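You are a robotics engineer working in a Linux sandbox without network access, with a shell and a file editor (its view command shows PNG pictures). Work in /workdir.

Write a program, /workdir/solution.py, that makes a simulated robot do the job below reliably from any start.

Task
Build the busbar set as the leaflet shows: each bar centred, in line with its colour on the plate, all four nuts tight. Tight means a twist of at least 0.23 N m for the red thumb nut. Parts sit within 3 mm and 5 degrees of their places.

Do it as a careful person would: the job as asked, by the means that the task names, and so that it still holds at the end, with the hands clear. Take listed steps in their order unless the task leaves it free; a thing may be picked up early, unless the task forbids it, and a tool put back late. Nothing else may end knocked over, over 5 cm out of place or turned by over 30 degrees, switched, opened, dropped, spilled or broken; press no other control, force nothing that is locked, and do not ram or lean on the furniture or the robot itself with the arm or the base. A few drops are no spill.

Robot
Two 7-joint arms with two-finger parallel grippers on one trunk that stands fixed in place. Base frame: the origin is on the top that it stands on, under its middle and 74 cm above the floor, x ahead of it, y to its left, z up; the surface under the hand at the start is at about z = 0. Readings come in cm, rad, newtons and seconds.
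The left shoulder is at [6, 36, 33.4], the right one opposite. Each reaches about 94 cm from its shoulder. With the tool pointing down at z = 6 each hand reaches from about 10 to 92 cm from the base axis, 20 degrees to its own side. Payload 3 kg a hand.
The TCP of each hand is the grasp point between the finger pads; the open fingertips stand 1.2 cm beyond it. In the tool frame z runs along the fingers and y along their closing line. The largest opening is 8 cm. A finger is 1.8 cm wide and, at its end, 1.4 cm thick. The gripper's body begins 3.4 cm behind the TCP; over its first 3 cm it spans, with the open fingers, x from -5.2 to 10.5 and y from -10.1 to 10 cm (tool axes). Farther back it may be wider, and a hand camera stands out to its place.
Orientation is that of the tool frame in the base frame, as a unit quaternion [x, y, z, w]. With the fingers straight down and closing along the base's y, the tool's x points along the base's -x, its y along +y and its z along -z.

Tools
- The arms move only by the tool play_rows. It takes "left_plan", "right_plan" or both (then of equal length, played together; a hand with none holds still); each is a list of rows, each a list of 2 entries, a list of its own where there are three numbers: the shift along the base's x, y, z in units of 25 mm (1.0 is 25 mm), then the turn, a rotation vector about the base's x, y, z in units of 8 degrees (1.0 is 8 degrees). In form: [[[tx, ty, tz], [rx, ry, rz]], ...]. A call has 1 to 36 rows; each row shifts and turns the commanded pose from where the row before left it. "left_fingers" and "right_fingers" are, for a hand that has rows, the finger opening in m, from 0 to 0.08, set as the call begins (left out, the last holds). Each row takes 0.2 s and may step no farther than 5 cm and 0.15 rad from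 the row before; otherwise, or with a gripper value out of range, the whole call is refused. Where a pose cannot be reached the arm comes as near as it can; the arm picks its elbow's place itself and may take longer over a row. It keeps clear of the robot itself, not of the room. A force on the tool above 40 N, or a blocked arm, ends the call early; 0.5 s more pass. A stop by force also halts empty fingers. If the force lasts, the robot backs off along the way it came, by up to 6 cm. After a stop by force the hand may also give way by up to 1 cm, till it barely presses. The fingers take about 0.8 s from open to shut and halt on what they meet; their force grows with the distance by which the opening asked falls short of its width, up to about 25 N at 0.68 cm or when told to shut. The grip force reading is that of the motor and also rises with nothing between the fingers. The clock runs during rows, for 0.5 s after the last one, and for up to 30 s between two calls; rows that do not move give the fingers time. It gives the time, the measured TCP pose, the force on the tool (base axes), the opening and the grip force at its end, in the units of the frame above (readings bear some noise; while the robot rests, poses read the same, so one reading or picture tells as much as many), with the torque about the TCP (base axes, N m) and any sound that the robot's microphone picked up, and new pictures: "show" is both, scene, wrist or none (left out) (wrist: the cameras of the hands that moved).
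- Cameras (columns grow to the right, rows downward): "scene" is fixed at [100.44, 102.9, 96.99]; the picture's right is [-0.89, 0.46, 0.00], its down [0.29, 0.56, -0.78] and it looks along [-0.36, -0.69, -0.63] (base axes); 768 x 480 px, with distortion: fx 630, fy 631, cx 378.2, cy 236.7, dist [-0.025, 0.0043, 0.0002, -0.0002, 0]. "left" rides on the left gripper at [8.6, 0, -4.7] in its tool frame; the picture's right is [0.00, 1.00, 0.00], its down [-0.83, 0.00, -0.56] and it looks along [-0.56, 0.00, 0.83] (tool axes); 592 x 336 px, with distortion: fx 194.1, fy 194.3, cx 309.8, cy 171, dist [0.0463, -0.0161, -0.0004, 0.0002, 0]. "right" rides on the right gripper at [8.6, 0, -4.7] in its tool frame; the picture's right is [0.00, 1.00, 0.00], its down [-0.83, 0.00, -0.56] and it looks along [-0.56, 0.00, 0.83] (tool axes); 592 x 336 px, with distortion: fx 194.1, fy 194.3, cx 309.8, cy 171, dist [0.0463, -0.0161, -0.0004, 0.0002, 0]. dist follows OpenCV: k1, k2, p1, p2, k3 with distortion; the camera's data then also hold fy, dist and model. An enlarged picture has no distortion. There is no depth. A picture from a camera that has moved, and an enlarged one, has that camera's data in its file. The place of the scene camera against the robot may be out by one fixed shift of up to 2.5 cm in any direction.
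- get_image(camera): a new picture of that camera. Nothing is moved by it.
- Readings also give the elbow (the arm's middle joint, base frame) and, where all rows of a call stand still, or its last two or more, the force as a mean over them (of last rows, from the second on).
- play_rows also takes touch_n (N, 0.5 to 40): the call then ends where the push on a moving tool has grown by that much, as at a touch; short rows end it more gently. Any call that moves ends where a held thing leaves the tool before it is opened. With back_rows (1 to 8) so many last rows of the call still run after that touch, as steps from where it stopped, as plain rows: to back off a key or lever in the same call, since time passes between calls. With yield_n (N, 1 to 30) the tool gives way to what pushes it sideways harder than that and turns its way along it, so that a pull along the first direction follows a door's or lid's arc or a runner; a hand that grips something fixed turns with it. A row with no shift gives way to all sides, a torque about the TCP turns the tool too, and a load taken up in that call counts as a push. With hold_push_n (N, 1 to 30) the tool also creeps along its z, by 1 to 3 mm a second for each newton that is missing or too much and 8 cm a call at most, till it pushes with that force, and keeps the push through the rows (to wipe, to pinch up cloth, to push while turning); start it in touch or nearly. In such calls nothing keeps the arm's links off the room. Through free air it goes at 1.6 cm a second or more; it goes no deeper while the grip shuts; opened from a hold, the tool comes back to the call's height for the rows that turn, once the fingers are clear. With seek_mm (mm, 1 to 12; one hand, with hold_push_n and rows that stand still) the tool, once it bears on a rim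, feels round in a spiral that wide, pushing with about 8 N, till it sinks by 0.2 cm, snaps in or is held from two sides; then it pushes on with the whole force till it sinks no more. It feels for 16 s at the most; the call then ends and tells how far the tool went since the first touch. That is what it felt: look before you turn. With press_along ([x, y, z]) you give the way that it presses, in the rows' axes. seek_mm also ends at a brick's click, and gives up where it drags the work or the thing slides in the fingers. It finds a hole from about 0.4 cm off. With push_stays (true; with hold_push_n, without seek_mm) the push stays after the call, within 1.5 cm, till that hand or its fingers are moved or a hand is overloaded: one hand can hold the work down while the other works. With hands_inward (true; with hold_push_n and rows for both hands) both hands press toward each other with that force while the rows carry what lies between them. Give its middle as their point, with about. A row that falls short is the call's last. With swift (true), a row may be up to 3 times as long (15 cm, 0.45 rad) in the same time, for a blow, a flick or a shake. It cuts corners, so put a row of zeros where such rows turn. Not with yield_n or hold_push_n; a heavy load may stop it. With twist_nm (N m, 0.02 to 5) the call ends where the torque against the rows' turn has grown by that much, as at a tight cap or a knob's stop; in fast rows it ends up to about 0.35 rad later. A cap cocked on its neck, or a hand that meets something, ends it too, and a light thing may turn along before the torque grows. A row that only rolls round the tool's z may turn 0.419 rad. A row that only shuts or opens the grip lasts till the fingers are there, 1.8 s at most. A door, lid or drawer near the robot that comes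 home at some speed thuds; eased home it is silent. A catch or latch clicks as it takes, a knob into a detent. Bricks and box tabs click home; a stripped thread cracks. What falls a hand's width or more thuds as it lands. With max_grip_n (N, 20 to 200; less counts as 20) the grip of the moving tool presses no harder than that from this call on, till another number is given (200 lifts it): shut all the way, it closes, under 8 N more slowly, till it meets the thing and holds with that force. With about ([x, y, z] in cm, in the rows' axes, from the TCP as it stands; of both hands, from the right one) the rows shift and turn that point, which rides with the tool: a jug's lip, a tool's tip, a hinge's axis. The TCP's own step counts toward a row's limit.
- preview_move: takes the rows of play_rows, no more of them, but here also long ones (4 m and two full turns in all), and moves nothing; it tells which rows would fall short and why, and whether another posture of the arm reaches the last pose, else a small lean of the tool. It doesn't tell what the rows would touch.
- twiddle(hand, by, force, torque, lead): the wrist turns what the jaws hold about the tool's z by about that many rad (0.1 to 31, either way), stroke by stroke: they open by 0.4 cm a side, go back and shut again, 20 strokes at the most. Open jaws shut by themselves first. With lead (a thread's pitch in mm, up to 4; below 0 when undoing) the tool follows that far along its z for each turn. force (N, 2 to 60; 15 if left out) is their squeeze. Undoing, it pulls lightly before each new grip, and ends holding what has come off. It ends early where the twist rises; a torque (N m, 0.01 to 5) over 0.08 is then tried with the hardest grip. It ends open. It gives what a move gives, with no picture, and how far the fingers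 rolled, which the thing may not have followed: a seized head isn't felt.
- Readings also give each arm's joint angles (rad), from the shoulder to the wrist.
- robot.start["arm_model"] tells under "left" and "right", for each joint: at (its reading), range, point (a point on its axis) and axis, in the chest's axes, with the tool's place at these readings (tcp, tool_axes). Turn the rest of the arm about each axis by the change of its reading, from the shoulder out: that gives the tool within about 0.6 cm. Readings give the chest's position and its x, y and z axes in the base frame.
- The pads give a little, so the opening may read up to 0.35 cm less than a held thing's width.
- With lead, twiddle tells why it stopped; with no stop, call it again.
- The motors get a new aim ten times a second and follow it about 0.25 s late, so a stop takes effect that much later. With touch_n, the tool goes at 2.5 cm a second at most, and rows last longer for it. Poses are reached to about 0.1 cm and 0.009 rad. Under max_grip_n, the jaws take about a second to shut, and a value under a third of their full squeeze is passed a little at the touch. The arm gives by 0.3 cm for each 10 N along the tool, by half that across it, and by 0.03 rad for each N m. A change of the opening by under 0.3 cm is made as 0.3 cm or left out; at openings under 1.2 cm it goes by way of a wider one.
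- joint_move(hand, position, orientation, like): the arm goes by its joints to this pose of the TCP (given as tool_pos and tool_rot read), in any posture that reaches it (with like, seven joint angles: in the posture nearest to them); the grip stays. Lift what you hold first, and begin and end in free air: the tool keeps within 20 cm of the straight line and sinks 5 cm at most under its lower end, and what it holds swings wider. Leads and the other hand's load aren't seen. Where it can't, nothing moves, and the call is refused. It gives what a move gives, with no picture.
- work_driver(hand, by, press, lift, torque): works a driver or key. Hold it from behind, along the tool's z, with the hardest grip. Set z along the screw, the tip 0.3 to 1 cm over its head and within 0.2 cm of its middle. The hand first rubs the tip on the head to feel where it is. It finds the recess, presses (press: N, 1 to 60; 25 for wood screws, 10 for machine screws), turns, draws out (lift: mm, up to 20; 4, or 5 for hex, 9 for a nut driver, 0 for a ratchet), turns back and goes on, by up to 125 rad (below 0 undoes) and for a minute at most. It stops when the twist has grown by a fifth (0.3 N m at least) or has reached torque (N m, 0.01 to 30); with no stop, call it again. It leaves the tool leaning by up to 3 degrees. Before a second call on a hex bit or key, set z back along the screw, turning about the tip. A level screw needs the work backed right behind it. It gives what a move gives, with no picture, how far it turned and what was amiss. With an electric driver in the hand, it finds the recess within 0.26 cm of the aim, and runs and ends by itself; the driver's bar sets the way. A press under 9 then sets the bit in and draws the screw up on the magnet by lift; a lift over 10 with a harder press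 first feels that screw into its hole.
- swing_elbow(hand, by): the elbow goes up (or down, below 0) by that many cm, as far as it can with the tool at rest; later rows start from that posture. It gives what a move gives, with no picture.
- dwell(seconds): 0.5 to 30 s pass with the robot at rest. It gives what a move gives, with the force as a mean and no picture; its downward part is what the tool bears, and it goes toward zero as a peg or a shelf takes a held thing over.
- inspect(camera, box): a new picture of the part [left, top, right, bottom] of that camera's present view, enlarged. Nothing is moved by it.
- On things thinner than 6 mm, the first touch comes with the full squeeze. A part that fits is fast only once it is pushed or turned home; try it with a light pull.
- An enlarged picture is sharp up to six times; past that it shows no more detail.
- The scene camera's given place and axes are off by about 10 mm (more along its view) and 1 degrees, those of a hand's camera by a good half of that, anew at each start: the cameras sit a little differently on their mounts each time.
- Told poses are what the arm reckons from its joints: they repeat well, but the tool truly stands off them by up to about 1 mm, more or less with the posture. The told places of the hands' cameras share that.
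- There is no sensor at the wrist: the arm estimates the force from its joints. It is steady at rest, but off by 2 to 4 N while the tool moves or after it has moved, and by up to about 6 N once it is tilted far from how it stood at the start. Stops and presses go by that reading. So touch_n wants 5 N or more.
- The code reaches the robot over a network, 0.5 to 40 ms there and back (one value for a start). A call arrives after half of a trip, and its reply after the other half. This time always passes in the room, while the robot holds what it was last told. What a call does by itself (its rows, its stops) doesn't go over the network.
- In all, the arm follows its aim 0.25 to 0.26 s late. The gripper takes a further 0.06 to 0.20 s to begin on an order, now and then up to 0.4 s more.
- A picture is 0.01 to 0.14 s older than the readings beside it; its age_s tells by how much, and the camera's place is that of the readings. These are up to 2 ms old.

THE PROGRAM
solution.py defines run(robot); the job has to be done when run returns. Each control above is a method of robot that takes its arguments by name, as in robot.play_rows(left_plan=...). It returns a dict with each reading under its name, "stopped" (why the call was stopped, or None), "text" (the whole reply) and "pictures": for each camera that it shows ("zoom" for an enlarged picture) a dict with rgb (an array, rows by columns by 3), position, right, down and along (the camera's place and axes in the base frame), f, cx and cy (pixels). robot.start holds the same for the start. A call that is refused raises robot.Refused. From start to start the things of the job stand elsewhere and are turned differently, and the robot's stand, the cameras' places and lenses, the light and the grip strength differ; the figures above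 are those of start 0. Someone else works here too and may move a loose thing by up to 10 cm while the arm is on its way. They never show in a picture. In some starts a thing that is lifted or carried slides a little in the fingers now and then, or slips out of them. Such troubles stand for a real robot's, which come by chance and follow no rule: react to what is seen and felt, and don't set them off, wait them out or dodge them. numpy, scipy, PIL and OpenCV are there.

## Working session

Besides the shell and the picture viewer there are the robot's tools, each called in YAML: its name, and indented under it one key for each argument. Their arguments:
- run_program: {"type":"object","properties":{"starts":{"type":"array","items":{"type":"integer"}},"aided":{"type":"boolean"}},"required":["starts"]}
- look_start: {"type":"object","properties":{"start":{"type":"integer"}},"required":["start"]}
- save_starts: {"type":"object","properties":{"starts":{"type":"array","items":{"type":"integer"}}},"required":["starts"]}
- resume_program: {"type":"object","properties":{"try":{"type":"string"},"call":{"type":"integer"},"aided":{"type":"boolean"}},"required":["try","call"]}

Start 0 reads:
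time: 0.0
left_tool_pos: [49.73, 16.5, 34.7]
left_tool_rot: [0.001, 1.0, 0.0, 0.0]
left_wrist_force: [0.0, 0.0, 0.0]
left_wrist_torque: [0.0, 0.0, 0.0]
left_grip_width: 8.0
left_finger_force: 0.0
left_joint angles: [0.29, -0.218, 0.122, 2.272, 0.03, 1.086, 0.394]
left_elbow: [6.81, 34.69, 65.99]
right_tool_pos: [55.64, -24.22, 32.17]
right_tool_rot: [0.001, 1.0, 0.0, 0.0]
right_wrist_force: [0.0, 0.0, 0.0]
right_wrist_torque: [0.0, 0.0, 0.0]
right_grip_width: 8.0
right_finger_force: 0.2
right_joint angles: [0.12, -0.099, 0.11, 2.213, 0.012, 1.026, 0.225]
right_elbow: [10.89, -34.49, 65.69]
chest position: [0.0, -0.01, 33.41]
chest axes: [[1.0, -0.0003, 0.0], [0.0003, 1.0, 0.0], [0.0, 0.0, 1.0]]
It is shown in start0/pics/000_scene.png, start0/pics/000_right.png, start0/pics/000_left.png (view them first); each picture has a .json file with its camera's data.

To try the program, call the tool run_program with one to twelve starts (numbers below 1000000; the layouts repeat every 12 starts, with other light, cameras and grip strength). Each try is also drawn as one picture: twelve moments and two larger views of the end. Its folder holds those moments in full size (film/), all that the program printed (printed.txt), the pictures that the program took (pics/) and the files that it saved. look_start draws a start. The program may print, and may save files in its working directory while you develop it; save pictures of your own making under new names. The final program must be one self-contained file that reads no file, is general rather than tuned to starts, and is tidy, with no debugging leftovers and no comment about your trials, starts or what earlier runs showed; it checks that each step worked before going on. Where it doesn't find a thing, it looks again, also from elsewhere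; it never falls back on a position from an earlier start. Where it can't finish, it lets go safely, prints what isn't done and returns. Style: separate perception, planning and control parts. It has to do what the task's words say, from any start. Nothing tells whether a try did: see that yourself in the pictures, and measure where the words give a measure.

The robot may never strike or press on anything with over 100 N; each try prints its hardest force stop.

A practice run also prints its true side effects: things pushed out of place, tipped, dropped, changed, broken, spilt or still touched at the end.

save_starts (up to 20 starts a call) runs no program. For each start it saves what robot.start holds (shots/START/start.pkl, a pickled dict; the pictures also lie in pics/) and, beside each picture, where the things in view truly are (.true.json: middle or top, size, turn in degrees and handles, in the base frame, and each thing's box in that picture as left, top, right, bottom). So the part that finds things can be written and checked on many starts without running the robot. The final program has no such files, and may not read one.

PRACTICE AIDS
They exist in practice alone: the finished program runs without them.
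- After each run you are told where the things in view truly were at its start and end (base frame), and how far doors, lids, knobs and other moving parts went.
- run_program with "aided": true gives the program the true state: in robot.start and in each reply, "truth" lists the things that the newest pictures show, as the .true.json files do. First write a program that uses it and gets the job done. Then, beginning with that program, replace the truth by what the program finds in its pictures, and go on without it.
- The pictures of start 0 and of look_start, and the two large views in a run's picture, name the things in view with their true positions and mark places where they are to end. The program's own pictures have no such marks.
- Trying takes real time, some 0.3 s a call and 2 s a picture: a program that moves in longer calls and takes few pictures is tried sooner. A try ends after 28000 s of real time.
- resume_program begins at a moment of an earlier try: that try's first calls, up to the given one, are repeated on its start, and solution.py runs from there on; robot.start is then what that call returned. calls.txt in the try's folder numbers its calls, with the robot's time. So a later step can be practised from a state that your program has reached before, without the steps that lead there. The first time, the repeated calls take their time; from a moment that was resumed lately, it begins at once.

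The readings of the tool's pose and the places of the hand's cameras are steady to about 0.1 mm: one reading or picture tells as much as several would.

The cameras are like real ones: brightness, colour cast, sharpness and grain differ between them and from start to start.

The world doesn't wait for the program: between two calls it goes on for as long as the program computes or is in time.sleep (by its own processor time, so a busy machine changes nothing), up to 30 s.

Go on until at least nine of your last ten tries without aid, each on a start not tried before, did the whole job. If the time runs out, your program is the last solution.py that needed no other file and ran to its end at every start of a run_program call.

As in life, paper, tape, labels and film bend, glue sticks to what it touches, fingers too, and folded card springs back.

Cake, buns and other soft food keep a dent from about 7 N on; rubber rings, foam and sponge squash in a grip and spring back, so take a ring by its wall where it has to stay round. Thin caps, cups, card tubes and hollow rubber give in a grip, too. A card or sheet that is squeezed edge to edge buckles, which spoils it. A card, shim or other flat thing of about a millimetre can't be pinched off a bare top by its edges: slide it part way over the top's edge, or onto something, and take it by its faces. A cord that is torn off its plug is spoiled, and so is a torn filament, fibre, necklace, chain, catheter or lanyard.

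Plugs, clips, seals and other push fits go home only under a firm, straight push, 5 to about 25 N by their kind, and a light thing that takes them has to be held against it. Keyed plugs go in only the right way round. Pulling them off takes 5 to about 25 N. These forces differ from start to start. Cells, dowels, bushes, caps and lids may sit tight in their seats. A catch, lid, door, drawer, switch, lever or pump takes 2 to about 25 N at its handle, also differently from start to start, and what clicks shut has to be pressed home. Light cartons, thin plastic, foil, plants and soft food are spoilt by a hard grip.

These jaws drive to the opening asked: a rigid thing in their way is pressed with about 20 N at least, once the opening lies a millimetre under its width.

```bash
cd /workdir; ls -laR . | head -50; cat start0/pics/*.json; nproc; free -g; python3 -c "import cv2, numpy, scipy; print(cv2.__version__, numpy.__version__, scipy.__version__)"
```

```text
.:
total 16
drwxr-xr-x  4 agent agent 4096 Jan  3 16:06 .
drwxr-xr-x 22 root  root  4096 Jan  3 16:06 ..
drwxr-xr-x  2 agent agent 4096 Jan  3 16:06 pics
drwxr-xr-x  3 agent agent 4096 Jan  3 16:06 start0

./pics:
total 8
drwxr-xr-x 2 agent agent 4096 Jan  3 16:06 .
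drwxr-xr-x 4 agent agent 4096 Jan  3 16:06 ..

./start0:
total 12
drwxr-xr-x 3 agent agent 4096 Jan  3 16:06 .
drwxr-xr-x 4 agent agent 4096 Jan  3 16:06 ..
drwxr-xr-x 2 agent agent 4096 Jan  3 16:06 pics

./start0/pics:
total 1392
drwxr-xr-x 2 agent agent   4096 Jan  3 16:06 .
drwxr-xr-x 3 agent agent   4096 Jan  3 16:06 ..
-rw-r--r-- 1 agent agent    272 Jan  1  1970 000_left.json
-rw-r--r-- 1 agent agent 353395 Jan  1  1970 000_left.png
-rw-r--r-- 1 agent agent    273 Jan  1  1970 000_right.json
-rw-r--r-- 1 agent agent 378035 Jan  1  1970 000_right.png
-rw-r--r-- 1 agent agent    274 Jan  1  1970 000_scene.json
-rw-r--r-- 1 agent agent 667260 Jan  1  1970 000_scene.png
{"position": [41.16, 16.44, 39.49], "right": [-0.0003, 1.0, 0.0006], "down": [0.8263, -0.0001, 0.5632], "along": [0.5632, 0.0006, -0.8263], "f": 194.1, "cx": 309.8, "cy": 171.0, "fy": 194.3, "dist": [0.0463, -0.0161, -0.0004, 0.0002, 0], "model": "radial", "age_s": 0.063}{"position": [47.12, -24.06, 36.95], "right": [-0.0001, 1.0, 0.0006], "down": [0.8259, -0.0002, 0.5639], "along": [0.5639, 0.0005, -0.8259], "f": 194.1, "cx": 309.8, "cy": 171.0, "fy": 194.3, "dist": [0.0463, -0.0161, -0.0004, 0.0002, 0], "model": "radial", "age_s": 0.094}{"position": [100.44, 102.9, 96.99], "right": [-0.8888, 0.4583, 0.0], "down": [0.2879, 0.5583, -0.7781], "along": [-0.3566, -0.6915, -0.6282], "f": 630.0, "cx": 378.2, "cy": 236.7, "fy": 631.0, "dist": [-0.025, 0.0043, 0.0002, -0.0002, 0], "model": "radial", "age_s": 0.077}2
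               total        used        free      shared  buff/cache   available
Mem:               3           0           3           0           0           3
Swap:              0           0           0
4.12.0 2.3.5 1.16.1
```

View /workdir/start0/pics/000_scene.png

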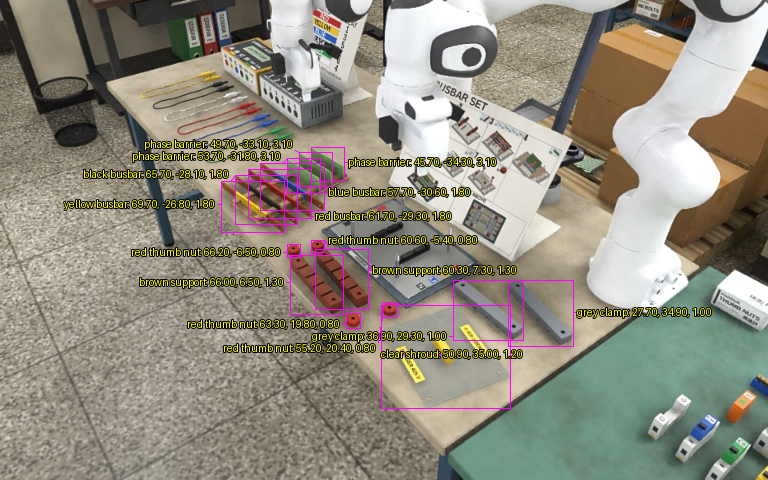

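View /workdir/start0/pics/000_right.png

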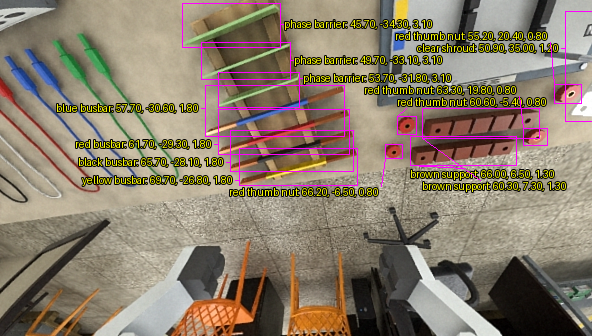

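View /workdir/start0/pics/000_left.png

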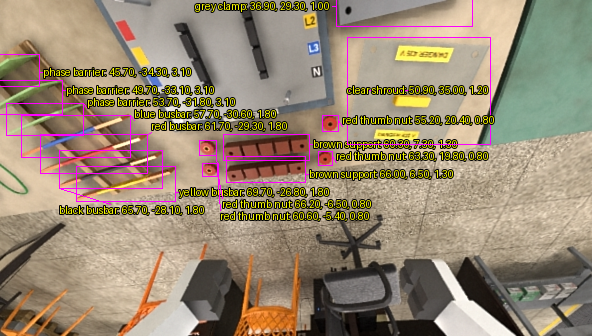

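save_starts:
  starts: [0,1,2,3,4,5,6,7,8,9,10,11]

```text
shots/0: start.pkl, pics/000_scene.true.json, pics/000_right.true.json, pics/000_left.true.json
shots/1: start.pkl, pics/000_scene.true.json, pics/000_right.true.json, pics/000_left.true.json
shots/2: start.pkl, pics/000_scene.true.json, pics/000_right.true.json, pics/000_left.true.json
shots/3: start.pkl, pics/000_scene.true.json, pics/000_right.true.json, pics/000_left.true.json
shots/4: start.pkl, pics/000_scene.true.json, pics/000_right.true.json, pics/000_left.true.json
shots/5: start.pkl, pics/000_scene.true.json, pics/000_right.true.json, pics/000_left.true.json
shots/6: start.pkl, pics/000_scene.true.json, pics/000_right.true.json, pics/000_left.true.json
shots/7: start.pkl, pics/000_scene.true.json, pics/000_right.true.json, pics/000_left.true.json
shots/8: start.pkl, pics/000_scene.true.json, pics/000_right.true.json, pics/000_left.true.json
shots/9: start.pkl, pics/000_scene.true.json, pics/000_right.true.json, pics/000_left.true.json
shots/10: start.pkl, pics/000_scene.true.json, pics/000_right.true.json, pics/000_left.true.json
shots/11: start.pkl, pics/000_scene.true.json, pics/000_right.true.json, pics/000_left.true.json
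```

look_start:
  start: 1

```text
time: 0.0
left_tool_pos: [47.9, 7.12, 36.5]
left_tool_rot: [0.0, 1.0, 0.002, 0.0]
left_wrist_force: [0.0, 0.0, 0.0]
left_wrist_torque: [0.0, 0.0, 0.0]
left_grip_width: 8.01
left_finger_force: 0.0
left_joint angles: [0.155, -0.152, 0.428, 2.142, 0.066, 1.141, 0.552]
left_elbow: [8.09, 32.21, 65.78]
right_tool_pos: [47.09, -33.29, 27.47]
right_tool_rot: [-0.002, 1.0, -0.002, -0.001]
right_wrist_force: [0.0, 0.0, 0.0]
right_wrist_torque: [0.0, 0.0, 0.0]
right_grip_width: 8.01
right_finger_force: 0.0
right_joint angles: [0.007, -0.335, 0.059, 2.587, 0.021, 0.892, 0.047]
right_elbow: [3.39, -35.51, 66.02]
chest position: [0.02, 0.0, 33.41]
chest axes: [[1.0, -0.0001, 0.0], [0.0001, 1.0, 0.0], [0.0, 0.0, 1.0]]
pictures: runs/002_start1/pics/000_scene.png, runs/002_start1/pics/000_right.png, runs/002_start1/pics/000_left.png
```

```bash
cd /workdir; ls shots/0/pics; cat shots/0/pics/000_scene.true.json; echo; python3 -c "
import pickle
d=pickle.load(open('shots/0/start.pkl','rb'))
for k,v in d.items():
    if k=='pictures':
        for c,p in v.items(): print(c,{a:(b if a!='rgb' else b.shape) for a,b in p.items()})
    else: print(k,':',v)
"
```

```text
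000_left.json
000_left.png
000_left.true.json
000_right.json
000_right.png
000_right.true.json
000_scene.json
000_scene.png
000_scene.true.json
{"time_s": 0.0, "things": [{"name": "brown support", "centre": [66.0, 6.5, 1.3], "size": [2.8, 17.6, 2.6], "yaw": -172.0, "tilt": 0, "foot_top_z": [0.0, 2.6], "box": [290, 255, 343, 314]}, {"name": "grey clamp", "centre": [36.9, 29.3, 1.0], "size": [2.8, 17.6, 2.0], "yaw": -170.0, "tilt": 0, "foot_top_z": [0.0, 2.0], "box": [453, 280, 523, 340]}, {"name": "brown support", "centre": [60.3, 7.3, 1.3], "size": [2.8, 17.6, 2.6], "yaw": -173.0, "tilt": 0, "foot_top_z": [0.0, 2.6], "box": [315, 249, 368, 309]}, {"name": "grey clamp", "centre": [27.7, 34.9, 1.0], "size": [2.8, 17.6, 2.0], "yaw": 180.0, "tilt": 0, "foot_top_z": [0.0, 2.0], "box": [508, 280, 573, 346]}, {"name": "red busbar", "centre": [61.7, -29.3, 1.8], "size": [26.0, 0.5, 2.0], "yaw": 107.0, "tilt": 0, "foot_top_z": [0.8, 2.8], "box": [248, 169, 311, 218]}, {"name": "yellow busbar", "centre": [69.7, -26.8, 1.8], "size": [26.0, 0.5, 2.0], "yaw": 107.0, "tilt": 0, "foot_top_z": [0.8, 2.8], "box": [221, 181, 284, 232]}, {"name": "blue busbar", "centre": [57.7, -30.6, 1.8], "size": [26.0, 0.5, 2.0], "yaw": 107.0, "tilt": 0, "foot_top_z": [0.8, 2.8], "box": [260, 163, 324, 210]}, {"name": "black busbar", "centre": [65.7, -28.1, 1.8], "size": [26.0, 0.5, 2.0], "yaw": 107.0, "tilt": 0, "foot_top_z": [0.8, 2.8], "box": [235, 175, 297, 224]}, {"name": "phase barrier", "centre": [53.7, -31.8, 3.1], "size": [13.2, 0.3, 4.5], "yaw": 107.0, "tilt": 0, "foot_top_z": [0.8, 5.3], "box": [287, 158, 320, 193]}, {"name": "phase barrier", "centre": [49.7, -33.1, 3.1], "size": [13.2, 0.3, 4.5], "yaw": 107.0, "tilt": 0, "foot_top_z": [0.8, 5.3], "box": [299, 152, 332, 186]}, {"name": "phase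 barrier", "centre": [45.7, -34.3, 3.1], "size": [13.2, 0.3, 4.5], "yaw": 107.0, "tilt": 0, "foot_top_z": [0.8, 5.3], "box": [311, 147, 344, 181]}, {"name": "clear shroud", "centre": [50.9, 35.0, 1.2], "size": [20.4, 17.6, 2.4], "yaw": 87.0, "tilt": 0, "foot_top_z": [0.0, 2.4], "box": [381, 305, 510, 408]}, {"name": "red thumb nut", "centre": [66.2, -6.5, 0.8], "size": [3.0, 3.0, 1.6], "yaw": 95.0, "tilt": 0, "foot_top_z": [0.0, 1.6], "box": [287, 244, 300, 257]}, {"name": "red thumb nut", "centre": [60.6, -5.4, 0.8], "size": [3.0, 3.0, 1.6], "yaw": 100.0, "tilt": 0, "foot_top_z": [0.0, 1.6], "box": [311, 240, 324, 252]}, {"name": "red thumb nut", "centre": [63.3, 19.8, 0.8], "size": [3.0, 3.0, 1.6], "yaw": 95.0, "tilt": 0, "foot_top_z": [0.0, 1.6], "box": [346, 313, 360, 328]}, {"name": "red thumb nut", "centre": [55.2, 20.4, 0.8], "size": [3.0, 3.0, 1.6], "yaw": 100.0, "tilt": 0, "foot_top_z": [0.0, 1.6], "box": [382, 302, 396, 317]}]}
stopped : None
text : time: 0.0
left_tool_pos: [49.73, 16.5, 34.7]
left_tool_rot: [0.001, 1.0, 0.0, 0.0]
left_wrist_force: [0.0, 0.0, 0.0]
left_wrist_torque: [0.0, 0.0, 0.0]
left_grip_width: 8.0
left_finger_force: 0.0
left_joint angles: [0.29, -0.218, 0.122, 2.272, 0.03, 1.086, 0.394]
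left_elbow: [6.81, 34.69, 65.99]
right_tool_pos: [55.64, -24.22, 32.17]
right_tool_rot: [0.001, 1.0, 0.0, 0.0]
right_wrist_force: [0.0, 0.0, 0.0]
right_wrist_torque: [0.0, 0.0, 0.0]
right_grip_width: 8.0
right_finger_force: 0.2
right_joint angles: [0.12, -0.099, 0.11, 2.213, 0.012, 1.026, 0.225]
right_elbow: [10.89, -34.49, 65.69]
chest position: [0.0, -0.01, 33.41]
chest axes: [[1.0, -0.0003, 0.0], [0.0003, 1.0, 0.0], [0.0, 0.0, 1.0]]
time : 0.0
left_tool_pos : [49.73, 16.5, 34.7]
left_tool_rot : [0.001, 1.0, 0.0, 0.0]
left_wrist_force : [0.0, 0.0, 0.0]
left_wrist_torque : [0.0, 0.0, 0.0]
left_grip_width : 8.0
left_finger_force : 0.0
left_joint angles : [0.29, -0.218, 0.122, 2.272, 0.03, 1.086, 0.394]
left_elbow : [6.81, 34.69, 65.99]
right_tool_pos : [55.64, -24.22, 32.17]
right_tool_rot : [0.001, 1.0, 0.0, 0.0]
right_wrist_force : [0.0, 0.0, 0.0]
right_wrist_torque : [0.0, 0.0, 0.0]
right_grip_width : 8.0
right_finger_force : 0.2
right_joint angles : [0.12, -0.099, 0.11, 2.213, 0.012, 1.026, 0.225]
right_elbow : [10.89, -34.49, 65.69]
chest position : [0.0, -0.01, 33.41]
chest axes : [[1.0, -0.0003, 0.0], [0.0003, 1.0, 0.0], [0.0, 0.0, 1.0]]
scene {'position': array([100.44, 102.9 ,  96.99]), 'right': array([-0.8888,  0.4583,  0.    ]), 'down': array([ 0.2879,  0.5583, -0.7781]), 'along': array([-0.3566, -0.6915, -0.6282]), 'f': 630.0, 'cx': 378.2, 'cy': 236.7, 'fy': 631.0, 'dist': array([-0.025 ,  0.0043,  0.0002, -0.0002,  0.    ]), 'model': 'radial', 'age_s': 0.077, 'rgb': (480, 768, 3)}
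right {'position': array([ 47.12, -24.06,  36.95]), 'right': array([-1.e-04,  1.e+00,  6.e-04]), 'down': array([ 8.259e-01, -2.000e-04,  5.639e-01]), 'along': array([ 5.639e-01,  5.000e-04, -8.259e-01]), 'f': 194.1, 'cx': 309.8, 'cy': 171.0, 'fy': 194.3, 'dist': array([ 0.0463, -0.0161, -0.0004,  0.0002,  0.    ]), 'model': 'radial', 'age_s': 0.094, 'rgb': (336, 592, 3)}
left {'position': array([41.16, 16.44, 39.49]), 'right': array([-3.e-04,  1.e+00,  6.e-04]), 'down': array([ 8.263e-01, -1.000e-04,  5.632e-01]), 'along': array([ 5.632e-01,  6.000e-04, -8.263e-01]), 'f': 194.1, 'cx': 309.8, 'cy': 171.0, 'fy': 194.3, 'dist': array([ 0.0463, -0.0161, -0.0004,  0.0002,  0.    ]), 'model': 'radial', 'age_s': 0.063, 'rgb': (336, 592, 3)}
arm_model : {'left': {'at': [0.29042, -0.21834, 0.12182, 2.27294, 0.02985, 1.08577, 0.39479], 'range': [[-2.86234, 2.86234], [-1.72788, 1.72788], [-2.86234, 2.86234], [0.10472, 3.03687], [-2.86234, 2.86234], [-0.57596, 3.12414], [-3.64774, 2.07694]], 'point': [[6.0, 36.0, 0.0], [6.0, 36.0, 0.0], [-0.56, 37.96, 30.85], [6.81, 34.71, 32.63], [41.61, 19.92, 22.01], [41.61, 19.92, 22.01], [49.73, 16.53, 11.31]], 'axis': [[0.0, 0.0, -1.0], [0.2863, 0.9581, 0.0], [0.2076, -0.062, -0.9763], [0.3979, 0.9171, 0.0263], [-0.8163, 0.3408, 0.4664], [0.3852, 0.9228, 0.0], [0.0002, -0.0001, 1.0]], 'slides': [False, False, False, False, False, False, False], 'tcp': [49.73, 16.53, 1.31], 'tool_axes': [[-1.0, 0.0007, 0.0002], [0.0007, 1.0, 0.0001], [-0.0002, 0.0001, -1.0]]}, 'right': {'at': [0.12043, -0.09966, 0.1103, 2.21325, 0.01274, 1.02713, 0.22462], 'range': [[-2.86234, 2.86234], [-1.72788, 1.72788], [-2.86234, 2.86234], [0.10472, 3.03687], [-2.86234, 2.86234], [-0.57596, 3.12414], [-3.64774, 2.07694]], 'point': [[6.0, -36.0, 0.0], [6.0, -36.0, 0.0], [2.88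, -36.38, 31.45], [10.87, -34.5, 32.26], [47.06, -26.16, 19.47], [47.06, -26.16, 19.47], [55.64, -24.2, 8.78]], 'axis': [[0.0, 0.0, 1.0], [-0.1202, 0.9928, 0.0], [-0.0988, -0.012, 0.995], [-0.2282, 0.9736, -0.011], [0.8347, 0.1898, -0.517], [-0.2218, 0.9751, 0.0], [0.0004, 0.0001, -1.0]], 'slides': [False, False, False, False, False, False, False], 'tcp': [55.65, -24.2, -1.22], 'tool_axes': [[-1.0, 0.001, -0.0004], [0.001, 1.0, 0.0001], [0.0004, 0.0001, -1.0]]}}
```

View /workdir/shots/0/pics/000_scene.png

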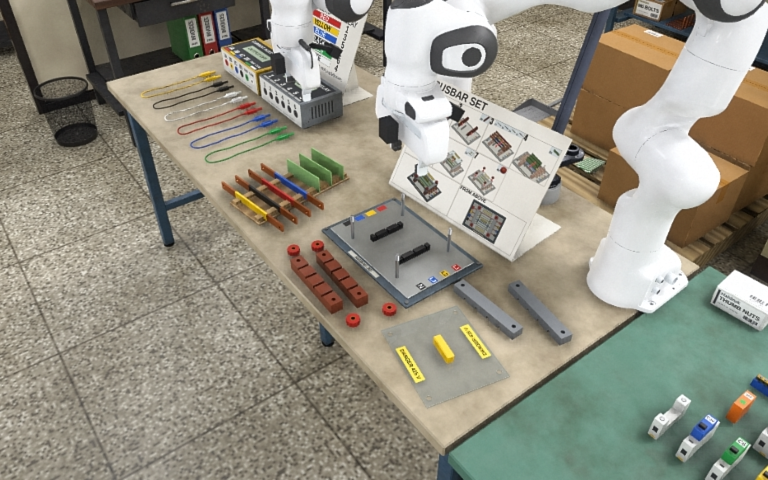

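```bash
cd /workdir; mkdir -p tmp; python3 -c "
from PIL import Image
for g in range(3):
    W=Image.new('RGB',(768*2,480*2))
    for i in range(4):
        W.paste(Image.open(f'shots/{g*4+i}/pics/000_scene.png'),((i%2)*768,(i//2)*480))
    W.save(f'tmp/scenes{g}.png')
"
python3 -c "
import json
for s in range(12):
    print('start',s)
    t=json.load(open(f'shots/{s}/pics/000_scene.true.json'))['things']
    for x in t: print('  ',x['name'],x['centre'],x['size'],x['yaw'])
"
```

```text
start 0
   brown support [66.0, 6.5, 1.3] [2.8, 17.6, 2.6] -172.0
   grey clamp [36.9, 29.3, 1.0] [2.8, 17.6, 2.0] -170.0
   brown support [60.3, 7.3, 1.3] [2.8, 17.6, 2.6] -173.0
   grey clamp [27.7, 34.9, 1.0] [2.8, 17.6, 2.0] 180.0
   red busbar [61.7, -29.3, 1.8] [26.0, 0.5, 2.0] 107.0
   yellow busbar [69.7, -26.8, 1.8] [26.0, 0.5, 2.0] 107.0
   blue busbar [57.7, -30.6, 1.8] [26.0, 0.5, 2.0] 107.0
   black busbar [65.7, -28.1, 1.8] [26.0, 0.5, 2.0] 107.0
   phase barrier [53.7, -31.8, 3.1] [13.2, 0.3, 4.5] 107.0
   phase barrier [49.7, -33.1, 3.1] [13.2, 0.3, 4.5] 107.0
   phase barrier [45.7, -34.3, 3.1] [13.2, 0.3, 4.5] 107.0
   clear shroud [50.9, 35.0, 1.2] [20.4, 17.6, 2.4] 87.0
   red thumb nut [66.2, -6.5, 0.8] [3.0, 3.0, 1.6] 95.0
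   red thumb nut [60.6, -5.4, 0.8] [3.0, 3.0, 1.6] 100.0
   red thumb nut [63.3, 19.8, 0.8] [3.0, 3.0, 1.6] 95.0
   red thumb nut [55.2, 20.4, 0.8] [3.0, 3.0, 1.6] 100.0
start 1
   brown support [65.3, -9.1, 1.3] [2.8, 17.6, 2.6] 169.0
   grey clamp [47.0, 26.7, 1.0] [2.8, 17.6, 2.0] 179.0
   brown support [59.5, -8.6, 1.3] [2.8, 17.6, 2.6] 176.0
   grey clamp [36.4, 27.0, 1.0] [2.8, 17.6, 2.0] 165.0
   red busbar [47.3, -44.9, 1.8] [26.0, 0.5, 2.0] 94.0
   yellow busbar [55.6, -44.3, 1.8] [26.0, 0.5, 2.0] 94.0
   blue busbar [43.1, -45.2, 1.8] [26.0, 0.5, 2.0] 94.0
   black busbar [51.4, -44.6, 1.8] [26.0, 0.5, 2.0] 94.0
   phase barrier [38.9, -45.5, 3.1] [13.2, 0.3, 4.5] 94.0
   phase barrier [34.7, -45.8, 3.1] [13.2, 0.3, 4.5] 94.0
   phase barrier [30.5, -46.1, 3.1] [13.2, 0.3, 4.5] 94.0
   clear shroud [60.5, 20.7, 1.2] [20.4, 17.6, 2.4] 81.0
   red thumb nut [64.5, -25.0, 0.8] [3.0, 3.0, 1.6] 97.0
   red thumb nut [58.7, -22.4, 0.8] [3.0, 3.0, 1.6] 86.0
   red thumb nut [67.8, 6.1, 0.8] [3.0, 3.0, 1.6] 81.0
   red thumb nut [61.6, 3.8, 0.8] [3.0, 3.0, 1.6] 82.0
start 2
   brown support [65.7, -10.2, 1.3] [2.8, 17.6, 2.6] 176.0
   grey clamp [48.6, 22.0, 1.0] [2.8, 17.6, 2.0] 175.0
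   brown support [60.4, -10.4, 1.3] [2.8, 17.6, 2.6] 172.0
   grey clamp [40.7, 26.0, 1.0] [2.8, 17.6, 2.0] -169.0
   red busbar [38.3, -42.7, 1.8] [26.0, 0.5, 2.0] 111.0
   yellow busbar [46.2, -39.8, 1.8] [26.0, 0.5, 2.0] 111.0
   blue busbar [34.4, -44.2, 1.8] [26.0, 0.5, 2.0] 111.0
   black busbar [42.2, -41.2, 1.8] [26.0, 0.5, 2.0] 111.0
   phase barrier [30.4, -45.7, 3.1] [13.2, 0.3, 4.5] 111.0
   phase barrier [26.5, -47.1, 3.1] [13.2, 0.3, 4.5] 111.0
   phase barrier [22.6, -48.6, 3.1] [13.2, 0.3, 4.5] 111.0
   clear shroud [62.2, 18.1, 1.2] [20.4, 17.6, 2.4] 72.0
   red thumb nut [65.9, -25.0, 0.8] [3.0, 3.0, 1.6] 76.0
   red thumb nut [58.0, -26.4, 0.8] [3.0, 3.0, 1.6] 86.0
   red thumb nut [67.9, 2.5, 0.8] [3.0, 3.0, 1.6] 82.0
   red thumb nut [61.7, 1.8, 0.8] [3.0, 3.0, 1.6] 76.0
start 3
   brown support [67.3, -0.1, 1.3] [2.8, 17.6, 2.6] -174.0
   grey clamp [47.3, 35.2, 1.0] [2.8, 17.6, 2.0] 168.0
   brown support [61.0, 0.3, 1.3] [2.8, 17.6, 2.6] 175.0
   grey clamp [36.8, 31.4, 1.0] [2.8, 17.6, 2.0] -180.0
   red busbar [50.4, -33.4, 1.8] [26.0, 0.5, 2.0] 104.0
   yellow busbar [58.5, -31.3, 1.8] [26.0, 0.5, 2.0] 104.0
   blue busbar [46.3, -34.4, 1.8] [26.0, 0.5, 2.0] 104.0
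   black busbar [54.5, -32.3, 1.8] [26.0, 0.5, 2.0] 104.0
   phase barrier [42.2, -35.4, 3.1] [13.2, 0.3, 4.5] 104.0
   phase barrier [38.2, -36.5, 3.1] [13.2, 0.3, 4.5] 104.0
   phase barrier [34.1, -37.5, 3.1] [13.2, 0.3, 4.5] 104.0
   clear shroud [62.9, 33.3, 1.2] [20.4, 17.6, 2.4] 90.0
   red thumb nut [67.2, -16.2, 0.8] [3.0, 3.0, 1.6] 94.0
   red thumb nut [59.2, -12.3, 0.8] [3.0, 3.0, 1.6] 85.0
   red thumb nut [67.2, 17.7, 0.8] [3.0, 3.0, 1.6] 85.0
   red thumb nut [61.6, 15.6, 0.8] [3.0, 3.0, 1.6] 79.0
start 4
   brown support [66.0, -3.4, 1.3] [2.8, 17.6, 2.6] -179.0
   grey clamp [46.0, 30.8, 1.0] [2.8, 17.6, 2.0] 171.0
   brown support [60.6, -1.7, 1.3] [2.8, 17.6, 2.6] -179.0
   grey clamp [31.1, 21.6, 1.0] [2.8, 17.6, 2.0] 145.0
   red busbar [57.7, -35.3, 1.8] [26.0, 0.5, 2.0] 87.0
   yellow busbar [66.1, -35.8, 1.8] [26.0, 0.5, 2.0] 87.0
   blue busbar [53.5, -35.1, 1.8] [26.0, 0.5, 2.0] 87.0
   black busbar [61.9, -35.5, 1.8] [26.0, 0.5, 2.0] 87.0
   phase barrier [49.3, -34.9, 3.1] [13.2, 0.3, 4.5] 87.0
   phase barrier [45.1, -34.7, 3.1] [13.2, 0.3, 4.5] 87.0
   phase barrier [40.9, -34.5, 3.1] [13.2, 0.3, 4.5] 87.0
   clear shroud [61.0, 27.4, 1.2] [20.4, 17.6, 2.4] 86.0
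   red thumb nut [66.9, -16.6, 0.8] [3.0, 3.0, 1.6] 66.0
   red thumb nut [61.2, -16.3, 0.8] [3.0, 3.0, 1.6] 91.0
   red thumb nut [67.2, 11.7, 0.8] [3.0, 3.0, 1.6] 90.0
   red thumb nut [61.3, 12.5, 0.8] [3.0, 3.0, 1.6] 95.0
start 5
   brown support [65.7, -2.9, 1.3] [2.8, 17.6, 2.6] 170.0
   grey clamp [42.5, 27.4, 1.0] [2.8, 17.6, 2.0] 176.0
   brown support [59.2, -2.1, 1.3] [2.8, 17.6, 2.6] -177.0
   grey clamp [36.0, 31.4, 1.0] [2.8, 17.6, 2.0] -177.0
   red busbar [50.5, -41.5, 1.8] [26.0, 0.5, 2.0] 84.0
   yellow busbar [58.9, -42.3, 1.8] [26.0, 0.5, 2.0] 84.0
   blue busbar [46.3, -41.0, 1.8] [26.0, 0.5, 2.0] 84.0
   black busbar [54.7, -41.9, 1.8] [26.0, 0.5, 2.0] 84.0
   phase barrier [42.2, -40.6, 3.1] [13.2, 0.3, 4.5] 84.0
   phase barrier [38.0, -40.2, 3.1] [13.2, 0.3, 4.5] 84.0
   phase barrier [33.8, -39.8, 3.1] [13.2, 0.3, 4.5] 84.0
   clear shroud [55.6, 28.2, 1.2] [20.4, 17.6, 2.4] 91.0
   red thumb nut [66.1, -20.8, 0.8] [3.0, 3.0, 1.6] 111.0
   red thumb nut [58.5, -24.0, 0.8] [3.0, 3.0, 1.6] 80.0
   red thumb nut [67.5, 14.2, 0.8] [3.0, 3.0, 1.6] 85.0
   red thumb nut [65.9, 9.3, 0.8] [3.0, 3.0, 1.6] 91.0
start 6
   brown support [66.4, 0.0, 1.3] [2.8, 17.6, 2.6] -176.0
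   grey clamp [45.0, 31.0, 1.0] [2.8, 17.6, 2.0] -179.0
   brown support [60.7, -0.9, 1.3] [2.8, 17.6, 2.6] 176.0
   grey clamp [40.0, 26.7, 1.0] [2.8, 17.6, 2.0] -177.0
   red busbar [46.6, -39.7, 1.8] [26.0, 0.5, 2.0] 82.0
   yellow busbar [54.9, -40.8, 1.8] [26.0, 0.5, 2.0] 82.0
   blue busbar [42.5, -39.2, 1.8] [26.0, 0.5, 2.0] 82.0
   black busbar [50.8, -40.3, 1.8] [26.0, 0.5, 2.0] 82.0
   phase barrier [38.3, -38.6, 3.1] [13.2, 0.3, 4.5] 82.0
   phase barrier [34.1, -38.1, 3.1] [13.2, 0.3, 4.5] 82.0
   phase barrier [30.0, -37.5, 3.1] [13.2, 0.3, 4.5] 82.0
   clear shroud [59.1, 29.7, 1.2] [20.4, 17.6, 2.4] 79.0
   red thumb nut [56.2, -22.8, 0.8] [3.0, 3.0, 1.6] 65.0
   red thumb nut [62.0, -20.3, 0.8] [3.0, 3.0, 1.6] 69.0
   red thumb nut [67.2, 13.1, 0.8] [3.0, 3.0, 1.6] 97.0
   red thumb nut [62.3, 12.2, 0.8] [3.0, 3.0, 1.6] 101.0
start 7
   brown support [66.2, -9.7, 1.3] [2.8, 17.6, 2.6] 175.0
   grey clamp [46.8, 22.9, 1.0] [2.8, 17.6, 2.0] 178.0
   brown support [61.3, -6.2, 1.3] [2.8, 17.6, 2.6] 178.0
   grey clamp [39.9, 27.1, 1.0] [2.8, 17.6, 2.0] 161.0
   red busbar [49.5, -39.0, 1.8] [26.0, 0.5, 2.0] 81.0
   yellow busbar [57.8, -40.4, 1.8] [26.0, 0.5, 2.0] 81.0
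   blue busbar [45.3, -38.4, 1.8] [26.0, 0.5, 2.0] 81.0
   black busbar [53.6, -39.7, 1.8] [26.0, 0.5, 2.0] 81.0
   phase barrier [41.2, -37.7, 3.1] [13.2, 0.3, 4.5] 81.0
   phase barrier [37.0, -37.0, 3.1] [13.2, 0.3, 4.5] 81.0
   clear shroud [65.1, 24.7, 1.2] [20.4, 17.6, 2.4] 84.0
   red thumb nut [65.5, -26.4, 0.8] [3.0, 3.0, 1.6] 59.0
   red thumb nut [59.0, -22.0, 0.8] [3.0, 3.0, 1.6] 78.0
   red thumb nut [68.9, 6.1, 0.8] [3.0, 3.0, 1.6] 117.0
   red thumb nut [62.4, 7.3, 0.8] [3.0, 3.0, 1.6] 82.0
   bar rest [45.3, -38.4, 0.8] [13.0, 30.0, 1.6] 81.0
start 8
   brown support [65.1, -8.8, 1.3] [2.8, 17.6, 2.6] 176.0
   grey clamp [47.6, 29.2, 1.0] [2.8, 17.6, 2.0] 164.0
   brown support [60.2, -7.1, 1.3] [2.8, 17.6, 2.6] 174.0
   grey clamp [39.7, 27.5, 1.0] [2.8, 17.6, 2.0] 168.0
   red busbar [55.3, -43.1, 1.8] [26.0, 0.5, 2.0] 89.0
   yellow busbar [63.7, -43.3, 1.8] [26.0, 0.5, 2.0] 89.0
   blue busbar [51.1, -43.0, 1.8] [26.0, 0.5, 2.0] 89.0
   black busbar [59.5, -43.2, 1.8] [26.0, 0.5, 2.0] 89.0
   phase barrier [46.9, -42.9, 3.1] [13.2, 0.3, 4.5] 89.0
   phase barrier [42.7, -42.8, 3.1] [13.2, 0.3, 4.5] 89.0
   phase barrier [38.5, -42.7, 3.1] [13.2, 0.3, 4.5] 89.0
   clear shroud [61.9, 23.3, 1.2] [20.4, 17.6, 2.4] 85.0
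   red thumb nut [63.6, -24.5, 0.8] [3.0, 3.0, 1.6] 109.0
   red thumb nut [59.0, -20.7, 0.8] [3.0, 3.0, 1.6] 85.0
   red thumb nut [67.1, 5.1, 0.8] [3.0, 3.0, 1.6] 64.0
   red thumb nut [61.0, 5.4, 0.8] [3.0, 3.0, 1.6] 84.0
start 9
   brown support [65.5, -10.9, 1.3] [2.8, 17.6, 2.6] 175.0
   grey clamp [47.0, 19.0, 1.0] [2.8, 17.6, 2.0] 177.0
   brown support [59.7, -11.2, 1.3] [2.8, 17.6, 2.6] 174.0
   grey clamp [36.0, 23.1, 1.0] [2.8, 17.6, 2.0] 176.0
   red busbar [43.1, -44.6, 1.8] [26.0, 0.5, 2.0] 63.0
   yellow busbar [50.6, -48.5, 1.8] [26.0, 0.5, 2.0] 63.0
   blue busbar [39.4, -42.7, 1.8] [26.0, 0.5, 2.0] 63.0
   black busbar [46.8, -46.6, 1.8] [26.0, 0.5, 2.0] 63.0
   phase barrier [35.7, -40.8, 3.1] [13.2, 0.3, 4.5] 63.0
   phase barrier [31.9, -38.8, 3.1] [13.2, 0.3, 4.5] 63.0
   phase barrier [28.2, -36.9, 3.1] [13.2, 0.3, 4.5] 63.0
   clear shroud [62.0, 23.3, 1.2] [20.4, 17.6, 2.4] 86.0
   red thumb nut [54.5, -28.8, 0.8] [3.0, 3.0, 1.6] 56.0
   red thumb nut [57.6, -23.5, 0.8] [3.0, 3.0, 1.6] 91.0
   red thumb nut [65.2, 5.9, 0.8] [3.0, 3.0, 1.6] 80.0
   red thumb nut [59.7, 1.9, 0.8] [3.0, 3.0, 1.6] 83.0
start 10
   brown support [63.3, -10.6, 1.3] [2.8, 17.6, 2.6] 169.0
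   grey clamp [48.0, 25.7, 1.0] [2.8, 17.6, 2.0] 168.0
   brown support [57.4, -9.4, 1.3] [2.8, 17.6, 2.6] 169.0
   grey clamp [37.9, 23.7, 1.0] [2.8, 17.6, 2.0] 172.0
   red busbar [40.6, -41.1, 1.8] [26.0, 0.5, 2.0] 66.0
   yellow busbar [48.3, -44.6, 1.8] [26.0, 0.5, 2.0] 66.0
   blue busbar [36.8, -39.4, 1.8] [26.0, 0.5, 2.0] 66.0
   black busbar [44.4, -42.9, 1.8] [26.0, 0.5, 2.0] 66.0
   phase barrier [33.0, -37.6, 3.1] [13.2, 0.3, 4.5] 66.0
   phase barrier [29.1, -35.9, 3.1] [13.2, 0.3, 4.5] 66.0
   phase barrier [25.3, -34.1, 3.1] [13.2, 0.3, 4.5] 66.0
   clear shroud [60.1, 18.6, 1.2] [20.4, 17.6, 2.4] 79.0
   red thumb nut [58.8, -26.3, 0.8] [3.0, 3.0, 1.6] 77.0
   red thumb nut [54.4, -23.9, 0.8] [3.0, 3.0, 1.6] 82.0
   red thumb nut [65.3, 2.4, 0.8] [3.0, 3.0, 1.6] 87.0
   red thumb nut [58.3, 3.1, 0.8] [3.0, 3.0, 1.6] 79.0
start 11
   brown support [67.4, 1.9, 1.3] [2.8, 17.6, 2.6] -171.0
   grey clamp [42.7, 25.8, 1.0] [2.8, 17.6, 2.0] -179.0
   brown support [61.5, 1.5, 1.3] [2.8, 17.6, 2.6] -172.0
   grey clamp [30.5, 28.1, 1.0] [2.8, 17.6, 2.0] 155.0
   red busbar [53.4, -34.7, 1.8] [26.0, 0.5, 2.0] 97.0
   yellow busbar [61.8, -33.6, 1.8] [26.0, 0.5, 2.0] 97.0
   blue busbar [49.3, -35.2, 1.8] [26.0, 0.5, 2.0] 97.0
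   black busbar [57.6, -34.1, 1.8] [26.0, 0.5, 2.0] 97.0
   phase barrier [45.1, -35.8, 3.1] [13.2, 0.3, 4.5] 97.0
   phase barrier [41.0, -36.3, 3.1] [13.2, 0.3, 4.5] 97.0
   phase barrier [36.8, -36.8, 3.1] [13.2, 0.3, 4.5] 97.0
   clear shroud [57.3, 31.2, 1.2] [20.4, 17.6, 2.4] 97.0
   red thumb nut [66.3, -19.7, 0.8] [3.0, 3.0, 1.6] 61.0
   red thumb nut [66.7, -13.1, 0.8] [3.0, 3.0, 1.6] 75.0
   red thumb nut [65.5, 16.2, 0.8] [3.0, 3.0, 1.6] 95.0
   red thumb nut [60.3, 16.3, 0.8] [3.0, 3.0, 1.6] 88.0
```

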